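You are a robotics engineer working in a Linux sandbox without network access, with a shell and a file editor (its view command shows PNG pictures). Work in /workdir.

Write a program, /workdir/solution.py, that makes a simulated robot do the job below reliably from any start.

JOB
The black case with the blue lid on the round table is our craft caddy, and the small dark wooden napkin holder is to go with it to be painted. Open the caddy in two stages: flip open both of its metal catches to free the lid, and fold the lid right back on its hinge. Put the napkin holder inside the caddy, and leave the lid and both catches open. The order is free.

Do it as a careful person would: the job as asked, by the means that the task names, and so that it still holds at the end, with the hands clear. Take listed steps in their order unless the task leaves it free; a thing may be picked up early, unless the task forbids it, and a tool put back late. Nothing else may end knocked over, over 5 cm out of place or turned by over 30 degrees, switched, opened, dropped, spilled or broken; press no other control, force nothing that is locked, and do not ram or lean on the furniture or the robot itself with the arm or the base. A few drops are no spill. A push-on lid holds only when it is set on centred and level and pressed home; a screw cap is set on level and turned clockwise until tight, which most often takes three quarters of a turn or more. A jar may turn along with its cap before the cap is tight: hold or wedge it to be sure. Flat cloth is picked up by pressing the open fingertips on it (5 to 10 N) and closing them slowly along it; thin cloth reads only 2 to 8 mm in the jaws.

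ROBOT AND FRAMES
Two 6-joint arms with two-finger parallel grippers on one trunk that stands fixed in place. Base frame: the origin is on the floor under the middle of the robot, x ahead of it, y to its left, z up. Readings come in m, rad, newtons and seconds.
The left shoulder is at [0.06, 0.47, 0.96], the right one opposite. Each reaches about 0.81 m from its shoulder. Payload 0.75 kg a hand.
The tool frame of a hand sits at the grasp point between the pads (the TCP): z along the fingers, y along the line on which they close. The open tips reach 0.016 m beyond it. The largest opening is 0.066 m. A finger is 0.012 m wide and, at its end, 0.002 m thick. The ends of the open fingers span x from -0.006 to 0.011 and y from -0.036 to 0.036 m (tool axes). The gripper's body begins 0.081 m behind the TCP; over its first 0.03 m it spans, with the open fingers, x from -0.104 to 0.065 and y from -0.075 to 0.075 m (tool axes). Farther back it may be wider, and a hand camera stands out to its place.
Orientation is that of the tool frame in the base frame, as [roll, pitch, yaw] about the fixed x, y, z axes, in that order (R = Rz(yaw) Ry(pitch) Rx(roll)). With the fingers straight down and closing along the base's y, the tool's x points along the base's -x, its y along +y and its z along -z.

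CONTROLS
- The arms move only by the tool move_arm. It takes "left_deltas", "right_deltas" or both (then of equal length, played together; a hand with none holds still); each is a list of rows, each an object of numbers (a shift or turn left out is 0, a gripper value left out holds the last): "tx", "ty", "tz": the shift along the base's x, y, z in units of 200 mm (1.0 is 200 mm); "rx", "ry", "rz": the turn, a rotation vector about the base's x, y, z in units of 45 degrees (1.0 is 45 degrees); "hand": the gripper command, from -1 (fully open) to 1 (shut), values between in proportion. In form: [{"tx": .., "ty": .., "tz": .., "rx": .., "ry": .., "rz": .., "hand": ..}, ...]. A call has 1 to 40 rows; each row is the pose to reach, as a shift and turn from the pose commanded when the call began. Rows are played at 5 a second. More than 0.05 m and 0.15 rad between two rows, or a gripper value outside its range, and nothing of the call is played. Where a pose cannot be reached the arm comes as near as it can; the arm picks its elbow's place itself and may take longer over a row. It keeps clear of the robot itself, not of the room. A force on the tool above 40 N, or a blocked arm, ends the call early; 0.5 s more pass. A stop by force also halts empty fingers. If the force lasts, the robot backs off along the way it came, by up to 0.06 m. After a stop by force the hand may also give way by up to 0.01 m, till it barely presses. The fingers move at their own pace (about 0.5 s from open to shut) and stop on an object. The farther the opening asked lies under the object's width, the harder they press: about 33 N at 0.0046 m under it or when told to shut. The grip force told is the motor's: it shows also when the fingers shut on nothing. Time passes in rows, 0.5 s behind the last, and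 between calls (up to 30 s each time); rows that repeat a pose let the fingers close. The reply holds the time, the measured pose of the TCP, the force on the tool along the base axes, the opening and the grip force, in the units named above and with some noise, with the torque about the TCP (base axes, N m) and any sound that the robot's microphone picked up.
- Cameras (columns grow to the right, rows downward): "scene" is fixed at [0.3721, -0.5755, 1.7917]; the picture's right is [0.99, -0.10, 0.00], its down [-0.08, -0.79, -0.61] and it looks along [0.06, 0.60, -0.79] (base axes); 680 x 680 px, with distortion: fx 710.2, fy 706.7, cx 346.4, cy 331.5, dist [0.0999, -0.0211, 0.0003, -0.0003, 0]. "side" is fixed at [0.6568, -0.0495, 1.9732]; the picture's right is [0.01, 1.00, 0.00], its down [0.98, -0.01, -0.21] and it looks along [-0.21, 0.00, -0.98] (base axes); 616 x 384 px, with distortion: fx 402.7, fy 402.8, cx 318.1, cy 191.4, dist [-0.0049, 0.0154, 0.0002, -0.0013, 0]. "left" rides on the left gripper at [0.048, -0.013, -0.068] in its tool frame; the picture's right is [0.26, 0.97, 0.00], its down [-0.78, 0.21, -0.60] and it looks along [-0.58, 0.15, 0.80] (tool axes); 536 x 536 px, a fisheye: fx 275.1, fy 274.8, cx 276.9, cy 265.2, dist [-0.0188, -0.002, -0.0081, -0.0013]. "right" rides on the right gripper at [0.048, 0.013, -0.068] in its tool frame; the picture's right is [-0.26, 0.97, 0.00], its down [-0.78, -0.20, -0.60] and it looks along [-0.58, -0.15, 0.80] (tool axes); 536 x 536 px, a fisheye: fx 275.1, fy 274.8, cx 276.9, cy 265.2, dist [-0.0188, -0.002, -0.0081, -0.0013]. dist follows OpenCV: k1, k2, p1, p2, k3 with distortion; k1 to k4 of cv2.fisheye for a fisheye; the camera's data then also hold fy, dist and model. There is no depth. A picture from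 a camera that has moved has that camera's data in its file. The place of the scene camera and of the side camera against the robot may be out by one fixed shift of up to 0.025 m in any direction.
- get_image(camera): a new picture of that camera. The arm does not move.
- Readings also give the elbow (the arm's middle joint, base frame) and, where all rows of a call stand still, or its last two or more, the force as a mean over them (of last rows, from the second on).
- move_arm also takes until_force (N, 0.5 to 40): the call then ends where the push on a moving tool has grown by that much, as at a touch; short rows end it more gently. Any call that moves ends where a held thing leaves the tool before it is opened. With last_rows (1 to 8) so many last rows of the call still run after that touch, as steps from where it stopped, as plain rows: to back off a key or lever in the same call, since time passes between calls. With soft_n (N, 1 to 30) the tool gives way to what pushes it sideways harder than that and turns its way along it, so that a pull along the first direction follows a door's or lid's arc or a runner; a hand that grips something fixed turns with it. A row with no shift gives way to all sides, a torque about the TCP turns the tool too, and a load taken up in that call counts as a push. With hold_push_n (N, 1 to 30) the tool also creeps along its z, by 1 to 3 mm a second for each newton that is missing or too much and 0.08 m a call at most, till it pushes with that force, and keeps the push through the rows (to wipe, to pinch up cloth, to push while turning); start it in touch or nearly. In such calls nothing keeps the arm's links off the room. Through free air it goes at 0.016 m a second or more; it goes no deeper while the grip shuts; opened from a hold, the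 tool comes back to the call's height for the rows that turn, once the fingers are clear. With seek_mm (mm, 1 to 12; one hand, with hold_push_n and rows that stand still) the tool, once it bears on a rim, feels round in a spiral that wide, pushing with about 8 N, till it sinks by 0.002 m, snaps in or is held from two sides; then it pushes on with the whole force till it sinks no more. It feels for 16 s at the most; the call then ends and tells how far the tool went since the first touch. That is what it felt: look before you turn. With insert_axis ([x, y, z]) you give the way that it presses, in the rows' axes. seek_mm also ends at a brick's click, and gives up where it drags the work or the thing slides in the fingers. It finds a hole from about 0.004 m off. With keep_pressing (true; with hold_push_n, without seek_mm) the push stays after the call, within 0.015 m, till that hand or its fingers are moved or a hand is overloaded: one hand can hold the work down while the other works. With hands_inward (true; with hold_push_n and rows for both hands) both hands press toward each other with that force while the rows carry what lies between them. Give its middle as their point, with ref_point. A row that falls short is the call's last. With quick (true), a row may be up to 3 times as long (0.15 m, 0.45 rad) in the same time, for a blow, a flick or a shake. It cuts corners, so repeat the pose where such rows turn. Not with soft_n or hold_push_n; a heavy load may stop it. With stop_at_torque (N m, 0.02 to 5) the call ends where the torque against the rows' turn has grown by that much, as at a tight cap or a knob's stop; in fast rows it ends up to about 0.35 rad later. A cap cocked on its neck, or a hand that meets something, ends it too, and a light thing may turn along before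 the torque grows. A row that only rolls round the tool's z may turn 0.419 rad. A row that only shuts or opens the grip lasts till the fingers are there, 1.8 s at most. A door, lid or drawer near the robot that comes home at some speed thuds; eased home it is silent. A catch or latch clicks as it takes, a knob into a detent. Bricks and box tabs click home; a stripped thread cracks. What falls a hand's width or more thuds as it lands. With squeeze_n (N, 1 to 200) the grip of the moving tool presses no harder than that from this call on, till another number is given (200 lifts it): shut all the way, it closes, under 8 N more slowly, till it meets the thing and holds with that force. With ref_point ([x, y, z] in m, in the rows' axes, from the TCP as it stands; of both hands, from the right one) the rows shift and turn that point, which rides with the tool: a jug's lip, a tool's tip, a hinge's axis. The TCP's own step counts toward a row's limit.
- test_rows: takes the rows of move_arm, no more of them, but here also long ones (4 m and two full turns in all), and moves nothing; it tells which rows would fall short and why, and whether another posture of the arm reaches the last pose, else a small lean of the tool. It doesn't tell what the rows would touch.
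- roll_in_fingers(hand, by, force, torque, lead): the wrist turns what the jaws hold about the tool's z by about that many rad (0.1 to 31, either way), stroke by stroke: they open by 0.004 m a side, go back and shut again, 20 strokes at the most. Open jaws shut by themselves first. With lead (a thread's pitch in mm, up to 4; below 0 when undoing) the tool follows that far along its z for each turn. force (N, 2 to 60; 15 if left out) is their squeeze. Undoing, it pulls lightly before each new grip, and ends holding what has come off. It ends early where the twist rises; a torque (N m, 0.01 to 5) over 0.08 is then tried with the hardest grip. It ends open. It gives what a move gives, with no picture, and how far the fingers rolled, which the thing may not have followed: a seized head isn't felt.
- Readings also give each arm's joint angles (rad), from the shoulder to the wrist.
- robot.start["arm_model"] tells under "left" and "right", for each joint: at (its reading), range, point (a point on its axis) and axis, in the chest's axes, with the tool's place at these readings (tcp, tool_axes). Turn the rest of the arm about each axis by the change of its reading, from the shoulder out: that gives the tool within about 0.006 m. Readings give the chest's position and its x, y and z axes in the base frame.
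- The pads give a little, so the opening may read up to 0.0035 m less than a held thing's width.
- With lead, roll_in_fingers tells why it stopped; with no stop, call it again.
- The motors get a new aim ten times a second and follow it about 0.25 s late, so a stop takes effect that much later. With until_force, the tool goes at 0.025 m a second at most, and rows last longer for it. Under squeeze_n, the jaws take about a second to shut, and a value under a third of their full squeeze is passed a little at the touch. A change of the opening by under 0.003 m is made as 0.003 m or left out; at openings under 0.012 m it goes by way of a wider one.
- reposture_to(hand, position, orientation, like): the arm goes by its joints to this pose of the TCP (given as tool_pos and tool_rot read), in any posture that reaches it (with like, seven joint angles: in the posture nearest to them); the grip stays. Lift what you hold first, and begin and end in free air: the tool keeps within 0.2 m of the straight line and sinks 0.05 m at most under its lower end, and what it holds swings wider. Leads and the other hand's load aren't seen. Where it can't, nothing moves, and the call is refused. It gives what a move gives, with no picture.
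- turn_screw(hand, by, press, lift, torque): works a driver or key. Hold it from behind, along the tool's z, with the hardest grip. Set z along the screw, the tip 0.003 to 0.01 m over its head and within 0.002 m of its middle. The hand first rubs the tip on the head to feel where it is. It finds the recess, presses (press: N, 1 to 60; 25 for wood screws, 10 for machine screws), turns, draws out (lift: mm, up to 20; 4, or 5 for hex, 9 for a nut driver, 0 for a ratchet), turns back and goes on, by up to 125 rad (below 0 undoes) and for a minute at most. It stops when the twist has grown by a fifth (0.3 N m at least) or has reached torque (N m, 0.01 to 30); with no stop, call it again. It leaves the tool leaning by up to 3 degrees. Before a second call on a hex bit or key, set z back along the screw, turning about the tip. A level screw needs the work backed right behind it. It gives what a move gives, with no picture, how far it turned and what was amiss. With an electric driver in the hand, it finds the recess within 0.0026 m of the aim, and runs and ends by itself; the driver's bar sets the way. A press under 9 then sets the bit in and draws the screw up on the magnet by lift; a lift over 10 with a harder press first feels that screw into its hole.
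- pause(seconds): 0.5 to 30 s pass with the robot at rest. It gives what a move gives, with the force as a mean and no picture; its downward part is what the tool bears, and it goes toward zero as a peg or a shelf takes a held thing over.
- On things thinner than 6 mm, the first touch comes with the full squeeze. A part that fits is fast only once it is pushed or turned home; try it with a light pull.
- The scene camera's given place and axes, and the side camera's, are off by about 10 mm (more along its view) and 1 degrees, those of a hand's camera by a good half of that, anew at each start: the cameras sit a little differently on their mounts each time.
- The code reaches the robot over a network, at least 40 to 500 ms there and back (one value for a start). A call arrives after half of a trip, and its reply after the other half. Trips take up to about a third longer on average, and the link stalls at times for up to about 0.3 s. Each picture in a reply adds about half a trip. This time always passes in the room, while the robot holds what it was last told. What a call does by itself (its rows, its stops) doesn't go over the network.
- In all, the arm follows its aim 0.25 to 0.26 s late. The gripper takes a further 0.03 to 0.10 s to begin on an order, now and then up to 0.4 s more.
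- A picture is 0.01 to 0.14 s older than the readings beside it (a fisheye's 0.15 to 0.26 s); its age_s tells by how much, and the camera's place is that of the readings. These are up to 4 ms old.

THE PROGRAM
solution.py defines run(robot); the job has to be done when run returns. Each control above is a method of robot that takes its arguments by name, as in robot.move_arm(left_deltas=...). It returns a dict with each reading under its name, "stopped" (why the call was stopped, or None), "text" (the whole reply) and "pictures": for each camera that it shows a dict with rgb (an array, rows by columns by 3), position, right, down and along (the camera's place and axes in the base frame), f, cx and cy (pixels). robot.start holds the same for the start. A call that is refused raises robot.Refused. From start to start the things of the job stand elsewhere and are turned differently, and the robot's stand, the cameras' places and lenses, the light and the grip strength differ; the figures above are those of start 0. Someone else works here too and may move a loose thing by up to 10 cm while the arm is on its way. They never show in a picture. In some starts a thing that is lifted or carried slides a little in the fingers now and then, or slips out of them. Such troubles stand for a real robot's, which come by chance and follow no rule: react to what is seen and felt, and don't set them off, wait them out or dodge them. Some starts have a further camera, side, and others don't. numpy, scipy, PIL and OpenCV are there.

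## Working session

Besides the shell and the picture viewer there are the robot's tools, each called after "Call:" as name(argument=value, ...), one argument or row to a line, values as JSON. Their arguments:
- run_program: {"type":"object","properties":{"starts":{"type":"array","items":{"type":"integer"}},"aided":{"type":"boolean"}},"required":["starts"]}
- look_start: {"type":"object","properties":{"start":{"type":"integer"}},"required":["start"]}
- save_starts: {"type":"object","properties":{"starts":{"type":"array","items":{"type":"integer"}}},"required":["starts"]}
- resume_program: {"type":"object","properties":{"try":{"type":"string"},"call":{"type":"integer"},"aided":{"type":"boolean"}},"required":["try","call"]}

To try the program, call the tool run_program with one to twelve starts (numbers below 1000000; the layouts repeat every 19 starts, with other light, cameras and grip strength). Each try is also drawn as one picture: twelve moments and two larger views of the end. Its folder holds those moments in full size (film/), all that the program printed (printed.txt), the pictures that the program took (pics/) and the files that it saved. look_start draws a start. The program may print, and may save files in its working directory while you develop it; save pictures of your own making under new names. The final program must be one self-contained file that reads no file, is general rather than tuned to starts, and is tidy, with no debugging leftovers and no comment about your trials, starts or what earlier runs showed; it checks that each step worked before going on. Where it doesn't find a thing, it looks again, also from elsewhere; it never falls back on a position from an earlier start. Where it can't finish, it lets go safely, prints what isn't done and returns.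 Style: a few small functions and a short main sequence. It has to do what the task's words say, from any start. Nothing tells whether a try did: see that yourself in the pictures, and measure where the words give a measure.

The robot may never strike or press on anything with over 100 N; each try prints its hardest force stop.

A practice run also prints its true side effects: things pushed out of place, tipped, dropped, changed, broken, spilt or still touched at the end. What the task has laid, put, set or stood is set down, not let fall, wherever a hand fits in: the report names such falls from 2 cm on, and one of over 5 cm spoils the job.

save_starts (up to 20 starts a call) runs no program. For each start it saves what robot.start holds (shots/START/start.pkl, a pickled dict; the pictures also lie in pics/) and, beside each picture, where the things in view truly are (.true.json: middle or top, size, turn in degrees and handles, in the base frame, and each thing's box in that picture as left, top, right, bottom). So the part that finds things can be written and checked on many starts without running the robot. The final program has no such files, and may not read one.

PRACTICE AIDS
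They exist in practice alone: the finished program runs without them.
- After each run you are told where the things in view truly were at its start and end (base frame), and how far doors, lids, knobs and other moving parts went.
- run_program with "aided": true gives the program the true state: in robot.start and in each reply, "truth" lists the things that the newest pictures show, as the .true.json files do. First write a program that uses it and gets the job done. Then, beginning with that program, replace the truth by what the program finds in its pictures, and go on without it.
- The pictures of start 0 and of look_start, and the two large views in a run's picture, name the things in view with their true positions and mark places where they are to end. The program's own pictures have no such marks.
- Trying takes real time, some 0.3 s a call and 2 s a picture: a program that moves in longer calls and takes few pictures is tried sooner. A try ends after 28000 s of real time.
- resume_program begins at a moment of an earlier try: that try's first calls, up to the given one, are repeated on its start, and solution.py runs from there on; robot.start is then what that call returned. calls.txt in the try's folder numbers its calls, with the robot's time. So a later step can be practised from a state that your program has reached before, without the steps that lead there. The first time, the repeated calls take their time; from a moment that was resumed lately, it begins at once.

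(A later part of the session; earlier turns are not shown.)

```bash
cd /workdir && cat src/4_arm.py src/5_job.py
```

```text
# ---------------------------------------------------------------- an arm

def sag(q, way):
    """How far the soft joints come to rest from their aim, by weight and by friction against the way they came."""
    lift, forearm = np.radians([q[1], q[1] + q[2]])
    out = UPPER_ARM * np.sin(lift) + FOREARM * np.sin(forearm)
    weight = np.array([0, 2.3 * out - 0.45, 1.1 * np.sin(forearm)**2, 0, -0.45, 0])
    return weight - way * np.array([0.25, 0.6 + out, 0.6, 0.15, 0.1, 0.15])


class Arm:
    """Moves the true hand, which lies a little off the readings: by offset (base axes) and twist (its own)."""

    def __init__(self, robot, side):
        self.robot, self.side, self.reply = robot, side, robot.start
        self.aim = self.goal = self.reading()
        self.opening, self.load = WIDE, None
        self.offset, self.twist = np.zeros(3), np.eye(4)
        self.way, self.bias = np.zeros(6), np.zeros(6)
        self.eye = self.find_eye(Picture(robot.start["pictures"][side]))

    def find_eye(self, picture):
        """The tool's pose in the frame of its camera, from where that sees the open fingers."""
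        fingers, tool = finger_shape(self.width()), self.reading()
        moves = shift(grid(*[np.arange(-0.012, 0.013, 0.0015)] * 2, np.arange(-0.024, 0.025, 0.002)) @ picture.pose[:3, :3].T)
        tool = picture.search("dark", fingers, tool, moves, 4)
        tool, _ = picture.fit("dark", fingers, tool, [0.005] * 3 + [0.01] * 3, picture.pose, (8, 5, 3, 3))
        return inv(picture.pose) @ tool

    def reading(self):
        return pose(self.reply[self.side + "_tool_pos"], Rotation.from_euler("xyz", self.reply[self.side + "_tool_rot"]))

    def width(self):
        return self.reply[self.side + "_width"]

    def tool(self):
        return shift(self.offset) @ self.reading() @ self.twist

    def correct(self, tool):
        """Take note that the tool truly is at this pose."""
        self.offset = (tool - self.reading())[:3, 3]
        self.twist = inv(shift(self.offset) @ self.reading()) @ tool

    def picture(self):
        picture = Picture(self.robot.get_image(camera=self.side)["pictures"][self.side])
        picture.pose = self.tool() @ inv(self.eye)
        carried = [] if self.load is None else placed(self.load, HOLDER)
        picture.cover = placed(self.eye, finger_shape(self.width()) + carried, IGNORED)
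        return picture

    def in_reach(self, T):
        """T, leaned about the fingertips toward the shoulder if the arm is too short for it."""
        wrist = apply(T, -WRIST * UP) - SHOULDER[self.side]
        over = norm(wrist) - 0.598
        if over <= 0:
            return T
        axis = np.cross(T[:3, 2], wrist / norm(wrist))
        return spin(axis / norm(axis), min(12, np.degrees(over / WRIST / norm(axis))), apply(T, TIP)) @ T

    def play(self, aims, openings):
        """Send the aims as they are; returns why the robot stopped, if it did."""
        for i in range(0, len(aims), 40):
            rows = [dict(zip(("tx", "ty", "tz", "rx", "ry", "rz", "hand"), map(float, [
                *(T - self.aim)[:3, 3] / 0.2, *rotvec(T @ inv(self.aim)) / (np.pi / 4), 1 - 2 * opening / WIDE])))
                for T, opening in zip(aims[i:i + 40], openings[i:i + 40])]
            self.reply = self.robot.move_arm(**{self.side + "_deltas": rows})
            self.aim, self.opening = aims[i + len(rows) - 1], openings[i + len(rows) - 1]
            if self.reply["stopped"]:
                self.aim = self.goal = self.reading()
                return self.reply["stopped"]
        return None

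    def aims_for(self, goals):
        """Aims that bring the soft arm through the goals, given as readings."""
        aims, before = [self.aim], joints(self.side, self.goal)[0]
        for q in joints(self.side, np.array(goals))[0]:
            self.way, before = np.clip(self.way + (q - before) / 0.3, -1, 1), q
            aim = q - sag(q, self.way) - self.bias
            aim[2] = max(aim[2], 9)
            aims += between(aims[-1], links(self.side, aim)[1], 0.048, 0.145)
        return aims[1:] + aims[-1:]

    def move(self, path, opening=None, step=0.03):
        """Follow the path. Joint friction can trip the force stop, so go on as long as there is progress."""
        goals = [self.goal]
        for T in path:
            goals += between(goals[-1], shift(-self.offset) @ T @ inv(self.twist), step, 0.12)
        goals, left = [self.in_reach(T) for T in goals[1:]], np.inf
        opening = self.opening if opening is None else opening
        while True:
            aims = self.aims_for(goals)
            stopped = self.play(aims, [opening] * len(aims))
            if self.load is not None and self.width() < EMPTY:
                self.load, self.goal = None, self.reading()
                raise Setback("the napkin holder slipped out of the fingers")
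            if not stopped:
                self.goal = goals[-1]
                return
            goals = goals[np.argmin([norm((T - self.goal)[:3] * [0.1, 0.1, 0.1, 1]) for T in goals]):]
            if len(goals) >= left:
                raise Setback(f"the {self.side} arm is blocked")
            left = len(goals)

    def settle(self, path, opening=None, step=0.03, within=0.002):
        """Follow the path through free air, and learn the joints' errors till the hand rests on its end."""
        for _ in range(4):
            self.move(path, opening, step)
            error = joints(self.side, self.reading())[0] - joints(self.side, self.goal)[0]
            self.bias = np.clip(self.bias + 0.7 * np.clip(error, -1.5, 1.5), -2.5, 2.5)
            if norm(apply(self.reading(), TIP) - apply(self.goal, TIP)) < within:
                return
            path = path[-1:]

    def travel(self, goal, blocks, opening=None):
        """Go to the goal by a way that is clear of the blocks."""
        hand = hand_points(max(self.opening, opening or 0), 0)
        if self.load is not None:
            hand = np.vstack([hand, *(s.points for s in placed(self.load, HOLDER))])
        way = route(self.side, self.tool(), goal, blocks, hand)
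        if opening is not None and opening != self.opening:
            self.move(way[:4], step=0.042)
            way = way[4:]
        self.settle(way, opening, 0.042, 0.008)

    def press(self, T, force):
        """Aim so far below T that the soft arm presses on it with about that force."""
        out = norm((T[:3, 3] - SHOULDER[self.side])[:2])
        self.move([shift(-max(force * out**2 / 240, 0.011) * UP) @ T], step=0.01)

    def grip(self, opening, rows=1):
        """Work the fingers while the arm holds still."""
        openings = [*np.linspace(self.opening, opening, rows + 1)[1:], opening, opening]
        self.play([self.aim] * len(openings), openings)


EMPTY = 0.0015


# ---------------------------------------------------------------- what is known of the table

class Table:
    """The things on the table as they were last seen, and the arms that work on them."""

    def __init__(self, robot):
        self.robot = robot
        self.arms = {side: Arm(robot, side) for side in SHOULDER}
        self.cameras = {}
        self.caddy = self.home = self.holder = None
        self.catches, self.lid = dict.fromkeys(CATCHES, 0.0), 0.0
        self.stowed = False

    def shape(self):
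        return caddy_shape(self.catches, self.lid)

    def blocks(self, clutter=0.04):
        return obstacles(self.caddy, self.catches, self.lid, self.holder, 0.2 if self.caddy is None else clutter)

    def park(self, side):
        arm, goal = self.arms[side], links(side, PARKED)[1]
        if norm((arm.reading() - goal)[:3, 3]) > 0.05:
            arm.travel(goal, self.blocks(), WIDE if arm.load is None else None)

    def bring(self, side, goal, opening=None, clutter=0.04):
        """Get the other arm out of the way and bring this one to the goal."""
        self.park(OTHER[side])
        self.arms[side].travel(goal, self.blocks(clutter), opening)
        return self.arms[side]

    def fixed_picture(self, name):
        picture = Picture(self.robot.get_image(camera=name)["pictures"][name])
        picture.pose = self.cameras.get(name, picture.pose)
        return picture

    def overlook(self, point):
        """Bring the empty hand that does it most easily to where it looks down on the point."""
        plans = [plan_view(side, arm.eye, point, self.blocks()) for side, arm in self.arms.items() if arm.load is None]
        plan = min(plans, key=lambda p: p.cost)
        return self.bring(plan.side, plan.path[0], WIDE)

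    def views(self, points):
        """Pictures of the table, each with how far off a thing may seem in it: from fixed cameras, then from the hands."""
        for name in self.cameras:
            yield self.fixed_picture(name), ON_TABLE
        for point in points:
            yield self.overlook(point).picture(), SEEN_FROM_HAND

    def survey(self):
        """Find the caddy, and set the fixed cameras right by it and by a hand's view of it."""
        seen = {}
        for name in set(self.robot.start["pictures"]) - set(SHOULDER):
            picture = self.fixed_picture(name)
            T, match = find_caddy(picture)
            if match > 0.5:
                seen[name] = (T, picture.pose)
        seen = dict(sorted(seen.items()))
        found = [T for T, _ in seen.values()]
        for y in (-0.2, 0.1):
            if not found:
                T, match = find_caddy(self.overlook(np.array([0.55, y, TABLE + LID_TOP])).picture())
                found = [T] if match > 0.4 else []
        if not found:
            raise Setback("the caddy is not to be seen")
        self.caddy = level(found[0])
        arm = self.overlook(apply(self.caddy, LID_TOP * UP))
        self.register(arm, 0.056)
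        error = arm.offset * [1, 1, 0]
        arm.offset = arm.offset - error
        self.caddy = self.home = shift(-error) @ self.caddy
        self.cameras = {name: self.caddy @ inv(T) @ camera for name, (T, camera) in seen.items()
                        if norm(rotvec(T @ inv(self.caddy))) < 0.3}

    def register(self, arm, reach=0.016):
        """Learn from the hand's view of the caddy where the hand truly is. Returns the picture."""
        picture, tool = arm.picture(), arm.tool()
        T = picture.search("blue", self.shape(), self.caddy, slides(reach, 0.008), 8)
        T, match = picture.fit("blue", self.shape(), T, [0.05] * 3 + [0.012] * 3, tool)
        if match > 0.3:
            arm.correct(self.caddy @ inv(T) @ tool)
            picture.pose = arm.tool() @ inv(arm.eye)
        return picture

    def track(self, touched):
        """See where the caddy stands now. A move that isn't the robot's own is taken as its new place."""
        for picture, slack in self.views([apply(self.caddy, RIM * UP)]):
            T = picture.search("blue", self.shape(), self.caddy, slides(0.112, 0.008, (-12, -6, 0, 6, 12), self.caddy[:3, 3]), 5)
            T, match = max((picture.fit("blue", self.shape(), guess, slack, reaches=(12, 8, 5, 4, 3)) for guess in (self.caddy, T)),
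                           key=lambda f: f[1])
            if match > 0.35:
                moved = level(T) @ inv(self.caddy)
                if not touched and norm((level(T) - self.caddy)[:3, 3]) > 0.02:
                    self.home = moved @ self.home
                self.caddy = level(T)
                return picture
        raise Setback("the caddy is not to be seen")

    def read_catch(self, arm, u):
        """See from the hand how much of the lid the hook still covers."""
        angles = (FREED, 12.0, 6.0, 0.0)
        self.catches[u] = FREED
        picture = self.register(arm)
        shapes = [caddy_shape({**self.catches, u: a}, 0) for a in angles]
        points = grid(u + np.linspace(-0.012, 0.012, 7), np.linspace(-0.135, -0.078, 39), (0.15, 0.165, 0.183))
        self.catches[u] = angles[picture.likeliest(self.caddy, shapes, points)]

    def read_lid(self):
        angles = (0.0, 35.0, 70.0, LID_OPEN)
        points = apply(lid_turn(angles), grid(np.linspace(-0.18, 0.18, 19), np.linspace(-0.09, 0.09, 10), [0.15])).reshape(-1, 3)
        picture, _ = next(self.views([apply(self.caddy, RIM * UP)]))
        self.lid = angles[picture.likeliest(self.caddy, [caddy_shape(self.catches, a) for a in angles], points)]

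    def spot_holder(self, picture, slack):
        picture.cover = picture.cover + placed(inv(picture.pose) @ self.caddy, self.shape(), IGNORED)
        return find_holder(picture, self.caddy, slack)

    def find_holder(self):
        near = [] if self.holder is None else [self.holder[:3, 3]]
        for picture, slack in self.views(near + list(grid((0.52,), (0.28, 0.05, -0.4), [TABLE]))):
            T, match = self.spot_holder(picture, slack)
            if match > 0.55:
                self.holder = level(T)
                return
        raise Setback("the napkin holder is not to be seen")


SEEN_FROM_HAND = (0.04, 0.04, 0.2, 0.03, 0.03, 0.008)


# ---------------------------------------------------------------- the steps

def slide_caddy(table, target):
    """Pinch the carrying handle and slide the shut caddy to the target."""
    plan = plan_slide(table.caddy, target)
    arm = table.bring(plan.side, plan.path[0], WIDE)
    table.register(arm)
    arm.settle(plan.path[1:2], 0.05)
    arm.move(plan.path[2:3], step=0.012)
    arm.grip(0)
    if arm.width() > 0.012:
        arm.move(shift(-0.003 * UP) @ plan.path[3:4], step=0.008)
    arm.grip(0.05)
    arm.move(plan.path[4:])
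    table.track(touched=True)


def make_reachable(table, cost_at, centre, radii):
    """Slide the caddy to a place round centre if that makes the coming work much easier."""
    strayed = norm((table.caddy - centre)[:3, 3]) > max(radii) + 0.008
    least, choice = np.inf if strayed else cost_at(table.caddy) - 3, None
    if least < 4:
        return
    for radius, angle in [(0, 0), *product(radii, range(100, 261, 20))]:
        target = shift(apply(spin(UP, angle), radius * U) + (centre - table.caddy)[:3, 3]) @ table.caddy
        cost = norm((target - table.home)[:3, 3]) / 0.03 + crowding(target, table.holder)
        for further in (cost_at, lambda place: plan_slide(table.caddy, place).cost / 2):
            if cost < min(least, IMPOSSIBLE):
                cost += further(target)
        if cost < min(least, IMPOSSIBLE):
            least, choice = cost, target
    if choice is not None:
        slide_caddy(table, choice)


def crowding(caddy, holder):
    """The cost of the caddy standing near the robot's trunk or the holder."""
    cost = excess(apply(caddy, BODY[0].points)[:, 0].min(), 0.27, 0.225)
    if holder is not None:
        cost += 3 * excess(distance(apply(holder, HOLDER[2].points), [(caddy, (-0.2, -0.104, 0), (0.2, 0.104, RIM))]).min(), 0.08, 0.03)
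    return cost


def feasible(plan, what):
    if plan.cost >= IMPOSSIBLE:
        raise Setback(f"{what} is out of reach")
    return plan


def release_catch(table, u, attempt):
    """Press the shut fingertips on the lid behind the hook and spread them: one holds the caddy, one pushes the hook."""
    plan = feasible(plan_release(table.caddy, table.catches, u, table.holder), "a catch")
    arm = table.bring(plan.side, plan.path[0], WIDE)
    table.register(arm)
    above, near, on_lid = shift((0, 0.003, -0.003)[attempt % 3] * table.caddy[:3, 1]) @ plan.path
    arm.settle([near], 0)
    arm.press(on_lid, 20 if attempt else 16)
    arm.grip(0.055, rows=7)
    arm.move([near, above])
    arm.grip(WIDE)
    table.track(touched=True)
    table.read_catch(arm, u)


def fold_catch(table, u):
    """Push the freed catch down till the fingertip rests on it at its stop."""
    plan = feasible(plan_fold(table.caddy, table.catches, u, table.holder), "a catch")
    arm = table.bring(plan.side, plan.path[0], WIDE)
    table.register(arm)
    arm.settle(plan.path[1:2], 0)
    arm.move(plan.path[2:-2], step=0.012)
    held_up = (arm.tool() - plan.path[-3])[2, 3]
    arm.settle(plan.path[-2:], within=0.01)
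    arm.grip(WIDE)
    table.track(touched=True)
    table.read_catch(arm, u)
    if table.catches[u] >= FREE and 0.005 < held_up < 0.045:
        table.catches[u] = CATCH_OPEN


def catch_cost(table, u, caddy):
    """How hard that catch would be with the caddy standing there."""
    cost = plan_release(caddy, table.catches, u, table.holder).cost if table.catches[u] < FREE else 0
    return 1.5 * (cost if cost >= IMPOSSIBLE else max(cost, plan_fold(caddy, table.catches, u, table.holder).cost))


FREE, FREED = 10, 22.0


def open_catch(table, attempt, u):
    table.track(touched=False)
    make_reachable(table, lambda caddy: catch_cost(table, u, caddy), table.caddy, np.arange(0.025, 0.16, 0.025))
    if table.catches[u] < FREE:
        release_catch(table, u, attempt)
        if table.catches[u] < FREE:
            raise Setback("a catch stays shut")
    fold_catch(table, u)
    if table.catches[u] < CATCH_OPEN:
        raise Setback("a catch isn't right open")


def plan_lid(caddy, catches, holder, sides):
    """The easier way to swing the lid: (plan, whether it is by the handle)."""
    return min((plan_lip(caddy, catches, holder, sides), False), (plan_handle(caddy, catches, holder, sides), True),
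               key=lambda p: p[0].cost)


def lid_costs(table, caddy):
    """How hard the rest is with the holder left standing till the lid is open, and with it taken first."""
    busy = [side for side, arm in table.arms.items() if arm.load is not None]
    if busy:
        return plan_lid(caddy, table.catches, None, [OTHER[busy[0]]])[0].cost, np.inf
    late = plan_lid(caddy, table.catches, table.holder, SHOULDER)[0].cost
    late += min(pick_costs(side, caddy, table.catches, LID_OPEN, table.holder).min() for side in SHOULDER)
    if late < 4:
        return late, np.inf
    early, side = min((pick_costs(side, caddy, table.catches, 0.0, table.holder).min(), side) for side in SHOULDER)
    return late, 3 + early + plan_lid(caddy, table.catches, None, [OTHER[side]])[0].cost


def swing_by_lip(arm, path):
    arm.settle(path[1:2], 0)
    arm.move(path[2:], step=0.012)


def swing_by_handle(arm, path):
    arm.settle(path[1:2], 0.05)
    arm.move(path[2:3], step=0.012)
    arm.grip(0)
    if arm.width() > 0.012:
        arm.move(path[3:-1], step=0.012)
    arm.grip(0.05)
    arm.move(path[-1:] if arm.goal is not None else path[:1])


def open_lid(table, attempt):
    table.track(touched=False)
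    if not any(arm.load is not None for arm in table.arms.values()):
        table.find_holder()
    make_reachable(table, lambda caddy: min(lid_costs(table, caddy)), table.home, (0.024,))
    late, early = lid_costs(table, table.caddy)
    if early < late:
        pick_holder(table)
    free = [side for side, arm in table.arms.items() if arm.load is None]
    plan, by_handle = plan_lid(table.caddy, table.catches, table.holder, free)
    arm = table.bring(feasible(plan, "the lid").side, plan.path[0], WIDE)
    table.register(arm)
    (swing_by_handle if by_handle else swing_by_lip)(arm, plan.path)
    table.lid = LID_OPEN
    table.park(arm.side)
    table.read_lid()
    table.track(touched=True)
    if table.lid != LID_OPEN:
        raise Setback("the lid isn't right back")


def pick_holder(table):
    """Look at the holder from close by, and take it by one of its plates."""
    cost, side, grip = plan_pick(table.caddy, table.catches, table.lid, table.holder)
    if cost >= IMPOSSIBLE:
        raise Setback("the napkin holder is out of reach")
    arm = table.bring(side, pick_paths(table.holder)[grip, 0], WIDE, clutter=0)
    T, match = table.spot_holder(arm.picture(), SEEN_FROM_HAND)
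    if match < 0.4:
        raise Setback("the napkin holder is not where it was")
    T = T @ spin(UP, 180.0 * (T[:3, 0] @ table.holder[:3, 0] < 0))
    if norm((T - table.holder)[:3, 3]) > 0.03 or T[:3, 0] @ table.holder[:3, 0] < 0.96:
        table.holder = level(T)
        raise Setback("the napkin holder has been moved")
    path = pick_paths(T)[grip]
    arm.settle(path[1:2], AJAR, within=0.003)
    arm.move(path[2:3], step=0.015)
    arm.grip(0)
    if not EMPTY < arm.width() < 0.012:
        arm.grip(AJAR)
        arm.move(path[1::-1])
        raise Setback("the fingers missed the napkin holder")
    arm.load, arm.grip_index, table.holder = inv(plate_grips()[grip]), grip, None
    arm.move(path[3:], step=0.02)


def hand_over(table, giver, grip, stand):
    """Hold the holder out at stand, let the other hand take it with that grip, and draw back."""
    taker = table.arms[OTHER[giver.side]]
    given, taken, before = stand @ inv(giver.load), stand @ plate_grips()[grip], stand @ plate_grips(0.07)[grip]
    table.bring(giver.side, given, clutter=0).settle([given], within=0.003)
    taker.travel(before, table.blocks(0) + [(given, (-0.105, -0.06, -0.25), (0.065, 0.06, -0.06)),
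                                            (stand, (-0.05, -0.025, 0), (0.05, 0.025, 0.075))], AJAR)
    taker.settle([before], within=0.003)
    taker.move([taken], step=0.015)
    taker.grip(0)
    if not EMPTY < taker.width() < 0.012:
        taker.grip(AJAR)
        taker.move([before])
        raise Setback("the other hand missed the napkin holder")
    giver.load, taker.load, taker.grip_index = None, inv(plate_grips()[grip]), grip
    giver.grip(AJAR)
    giver.move([given @ shift(-0.07 * UP)], step=0.02)


def set_down(table, arm):
    """Lower the holder into the caddy till the floor bears it, and let go."""
    plan = feasible(plan_place(arm.side, table.caddy, inv(arm.load), table.blocks(0)), "the inside of the caddy")
    table.bring(arm.side, plan.path[0], clutter=0)
    table.register(arm)
    arm.settle([plan.path[0], shift(0.03 * UP) @ plan.path[2]], step=0.02, within=0.003)
    for depth in (0.008, 0.016, 0.024, 0.032):
        arm.move([shift(-depth * UP) @ plan.path[2]], step=0.01)
        if (arm.reading() - arm.goal)[2, 3] > 0.006:
            break
    arm.move([shift(-0.003 * UP) @ arm.tool()])
    arm.load, table.stowed = None, True
    arm.grip(0.03, rows=2)
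    arm.move(plan.path[1::-1], step=0.02)


def stow_holder(table, attempt):
    def carrier():
        return next((arm for arm in table.arms.values() if arm.load is not None), None)

    table.track(touched=False)
    if carrier() is None:
        table.find_holder()
        pick_holder(table)
    arm = carrier()
    _, grip, stand = plan_delivery(arm.side, table.caddy, table.catches, np.arange(len(GRIPS)) == arm.grip_index)[arm.grip_index]
    if grip is not None:
        hand_over(table, arm, grip, stand)
    set_down(table, carrier())


def persist(step, table, attempts, *args):
    for attempt in range(attempts):
        try:
            return step(table, attempt, *args)
        except Setback as setback:
            print(f"Setback: {setback}.")
    raise Setback(f"{step.__name__} failed")


def run(robot):
    table = Table(robot)
    try:
        persist(lambda t, a: t.survey(), table, 2)
        persist(lambda t, a: t.find_holder(), table, 2)
        for u in sorted(CATCHES, key=lambda u: -apply(table.caddy, u * U)[0]):
            persist(open_catch, table, 6, u)
        persist(open_lid, table, 4)
        persist(stow_holder, table, 5)
    except Setback as setback:
        print(f"Not done: {setback}.")
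    for side in SHOULDER:
        table.park(side)
```

```bash
cd /workdir && cat dev/wrap.py dev/mk.sh dev/lg.sh dev/ed.py; ls dev runs shots | head -120; nproc
```

```text
# ======== DEV WRAPPER
import builtins, time, pickle, traceback, functools
np.set_printoptions(precision=1, suppress=True, linewidth=200)
_S = {'n': 0, 'truth': {}, 'table': None, 'calls': 0}
def log(*a):
    with open('log.txt', 'a') as f: builtins.print(*a, file=f)
def print(*a):
    builtins.print(*a); log('PRINT', *a)
def _note(r):
    _S['calls'] += 1
    for x in r.get('truth') or []: _S['truth'][x['name']] = x
def _state():
    T = _S['truth']
    if not T: return ''
    return 'TRUE ' + ' '.join(f"{T[k]['now']:.0f}" for k in sorted(T) if 'tool box' in k and 'now' in T[k]) + ''.join(
        f" {k[:3]}{T[k].get('centre')}{T[k].get('yaw', T[k].get('turn', ''))}/{T[k].get('tilt')}" for k in ('tool box', 'napkin holder') if k in T)
def _p(T):
    return 'None' if T is None else f"({T[0,3]:.3f},{T[1,3]:.3f},{np.degrees(np.arctan2(T[1,0],T[0,0])):.0f})"
class _Robot:
    def __init__(s, r): s.r = r; s.start = r.start; _note(r.start)
    def __getattr__(s, k):
        def call(**kw):
            r = getattr(s.r, k)(**kw); _note(r)
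            if k != 'get_image':
                for l in r['text'].split('\n'):
                    if not l.startswith(('time', 'left', 'right', 'chest', 'stops so')): log('     >', l[:200])
            return r
        return call
def _wrap(owner, name, after):
    f = owner[name] if isinstance(owner, dict) else getattr(owner, name)
    @functools.wraps(f)
    def g(*a, **k):
        r = f(*a, **k); after(r, *a, **k); return r
    if isinstance(owner, dict): owner[name] = g
    else: setattr(owner, name, g)
def _before(name):
    f = globals()[name]
    @functools.wraps(f)
    def g(*a, **k):
        log(f"== {name} #{_S['calls']-1}", *[x for x in a if isinstance(x, (int, float))]); return f(*a, **k)
    globals()[name] = g
def _played(r, arm, aims, op):
    t = _S['table']; tip = '' if t is None or t.caddy is None else (1000 * apply(inv(t.caddy) @ arm.tool(), TIP)).round().astype(int)
    log(f"  .{arm.side[0]} #{_S['calls']-1} n{len(aims)} tip{tip} F{np.round(arm.reply[arm.side + '_ft_force']).astype(int)} w{1000*arm.width():.1f} d{joints(arm.side, arm.reading())[1]:.3f}", r or '')
_wrap(Arm, 'play', _played)
_wrap(Arm, 'move', lambda r, arm, *a, **k: log('    ~err', (1000 * (arm.reading() - arm.goal)[:3, 3]).round().astype(int), arm.bias))
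_wrap(Arm, 'find_eye', lambda r, arm, p: log('  eye', arm.side, 1000 * (r - inv(p.pose) @ arm.reading())[:3, 3]))
def _fitted(r, pic, channel, shape, T, slack, *a, **k): _S['fit'] = (pic, channel, shape, r)
_wrap(Picture, 'fit', _fitted)
def _overlay(tag, pic, channel, shape, T):
    im = np.ascontiguousarray(np.asarray(pic.lens['rgb'])[..., ::-1])
    X, N, off, ok = pic.offsets(channel, placed(inv(pic.pose) @ T, shape), 3)
    for y, x, o, good in zip(*pic.pixels(X), off, ok):
        cv2.circle(im, (int(round(x)), int(round(y))), 1, (0, 255, 0) if good and abs(o) < 1.3 else (0, 255, 255) if good else (0, 0, 255), -1)
    cv2.imwrite(f"ov{_S['calls']-1:03d}_{tag}.jpg", im)
def _registered(pic, t, arm, *a):
    log(f"  register {arm.side[0]} #{_S['calls']-1} m{_S['fit'][3][1]:.2f} off{1000*arm.offset} tw{np.degrees(rotvec(arm.twist))}")
    _overlay('reg', pic, 'blue', t.shape(), t.caddy)
    _REG.append(dict(side=arm.side, call=_S['calls']-1, reading=arm.reading(), tool=arm.tool(), caddy=t.caddy, truth=_S['truth'].get('tool box'), match=_S['fit'][3][1], eye=arm.eye, way=arm.way.copy(), q=arm.reply.get(arm.side + '_joint angles'), catches=dict(t.catches), lid=t.lid, width=arm.width()))
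    pickle.dump(_REG, open('reg.pkl', 'wb'))
_REG = []
_wrap(Table, 'register', _registered)
_wrap(Table, 'track', lambda r, t, **k: log(f"  track m{_S['fit'][3][1]:.2f}", _p(t.caddy), f'away {1000*norm((t.caddy-t.home)[:3,3]):.0f}', _state()))
_wrap(Table, 'read_catch', lambda r, t, *a: log('  catches', list(t.catches.values()), _state()))
_wrap(Table, 'read_lid', lambda r, t: log('  lid', t.lid, _state()))
def _spotted(r, t, pic, slack):
    log(f"  holder m{r[1]:.2f}", _p(r[0]), '' if r[0] is None else f'z{r[0][2,3]:.3f}', _state())
    if r[0] is not None: _overlay('hold', pic, 'dark', HOLDER, r[0])
_wrap(Table, 'spot_holder', _spotted)
_wrap(Table, '__init__', lambda r, t, *a: _S.update(table=t))
def _feasible(r, plan, what):
    t = _S['table']; log(f'  plan {what} {plan.side} cost {plan.cost:.1f} z', np.array2string((inv(t.caddy) @ plan.path[2])[:3, 2], precision=2), f'd{joints(plan.side, plan.path)[1].max():.3f}')
_wrap(globals(), 'feasible', _feasible)
_wrap(globals(), 'plan_pick', lambda r, *a: log('  pick', r, None if r[2] is None else GRIPS[r[2]]))
for _n in 'slide_caddy release_catch fold_catch open_lid swing_by_lip swing_by_handle pick_holder hand_over set_down'.split(): _before(_n)
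def _routed(way, side, start, goal, blocks, hand):
    g = np.minimum(distance(apply(way, hand), blocks).min(-1), arm_gap(side, way, blocks))
    log(f'  route {side[0]} legs {len(way)//10} gap min {1000*g.min():.0f} ends {1000*g[0]:.0f} {1000*g[-1]:.0f}')
_wrap(globals(), 'route', _routed)
_SAG = []
def _sagged(r, arm, *a, **k):
    import inspect
    _SAG.append((arm.side, inspect.stack()[2].function, joints(arm.side, arm.aim)[0], joints(arm.side, arm.reading())[0], joints(arm.side, arm.goal)[0], arm.way.copy(), arm.bias.copy(), arm.load is not None))
    pickle.dump(_SAG, open('sag.pkl', 'wb'))
_wrap(Arm, 'move', _sagged)
def _gripped(r, arm, opening, **k):
    if opening == 0 and _S['table'].lid > 0:
        for c in ('left', 'right', 'scene'):
            cv2.imwrite(f"ov{_S['calls']-1:03d}_grip_{c}.jpg", arm.robot.get_image(camera=c)['pictures'][c]['rgb'][..., ::-1])
        log('  gripped', f'{1000*arm.width():.1f}', _state())
_wrap(Arm, 'grip', _gripped)
_run = run
def run(robot):
    t0 = time.process_time()
    try: _run(_Robot(robot))
    except Exception: log(traceback.format_exc()); raise
    finally: log('END', _state(), f'cpu {time.process_time()-t0:.0f}s')
#!/bin/bash
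cd /workdir; cat src/[0-9]*.py > solution.py; [ "$1" = final ] || cat dev/wrap.py >> solution.py; python -c "import solution"
#!/bin/bash
# lg.sh folder [all]
if [ "$2" = all ]; then cat $1/log.txt; elif [ "$2" = mid ]; then grep -v "~err" $1/log.txt; else grep -vE "^ +(~err|\.[lr] .*[0-9] ?$|eye)" $1/log.txt; fi | sed -E 's/ +/ /g' | cut -c1-170
def rep(f,a,b):
    f='/workdir/src/'+f if '/' not in f else f
    s=open(f).read(); assert s.count(a)==1,(f,a,s.count(a)); open(f,'w').write(s.replace(a,b))
def cut(f,a,b,new):
    f='/workdir/src/'+f if '/' not in f else f
    s=open(f).read(); assert s.count(a)==1,(f,a,s.count(a)); i=s.index(a); j=s.index(b,i+1) if b else len(s); open(f,'w').write(s[:i]+new+s[j:])
dev:
an4.py
ba.py
ba2.py
e1.py
e10.py
e2.py
e3.py
e4.py
e5.py
e6.py
e7.py
e8.py
e9.py
ed.py
g1.py
lay.py
lg.sh
lib0.py
lib1.py
mk.sh
mont.py
p1.py
p2.py
p3.py
p4.py
plot.py
q.pkl
r1.py
s1.py
t1.py
t2.py
trk0.py
v1.py
v2.py
v3.py
vis0.py
wrap.py
x1.py
x2.py

runs:
002_start10
003_start10
004_start10
005_start10
006_start4
007_start4
008_start4
009_start0
009_start1
009_start10
009_start12
009_start13
009_start14
009_start15
009_start16
009_start2
009_start3
009_start4
009_start5
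010_start0
010_start1
010_start10
010_start12
010_start3
010_start4
011_start4
012_start0
012_start15
012_start4
012_start8
012_start9
013_start0
014_start0
014_start12
015_start0
015_start3
015_start7
015_start9
016_start14
016_start18
016_start2
016_start3
016_start7
016_start9
017_start2
017_start3
017_start9
018_start6
019_start7
020_start14
020_start18
020_start2
020_start3
020_start7
020_start9

shots:
0
1
10
11
12
13
14
15
16
17
18
2
3
4
5
6
7
8
9
2
```

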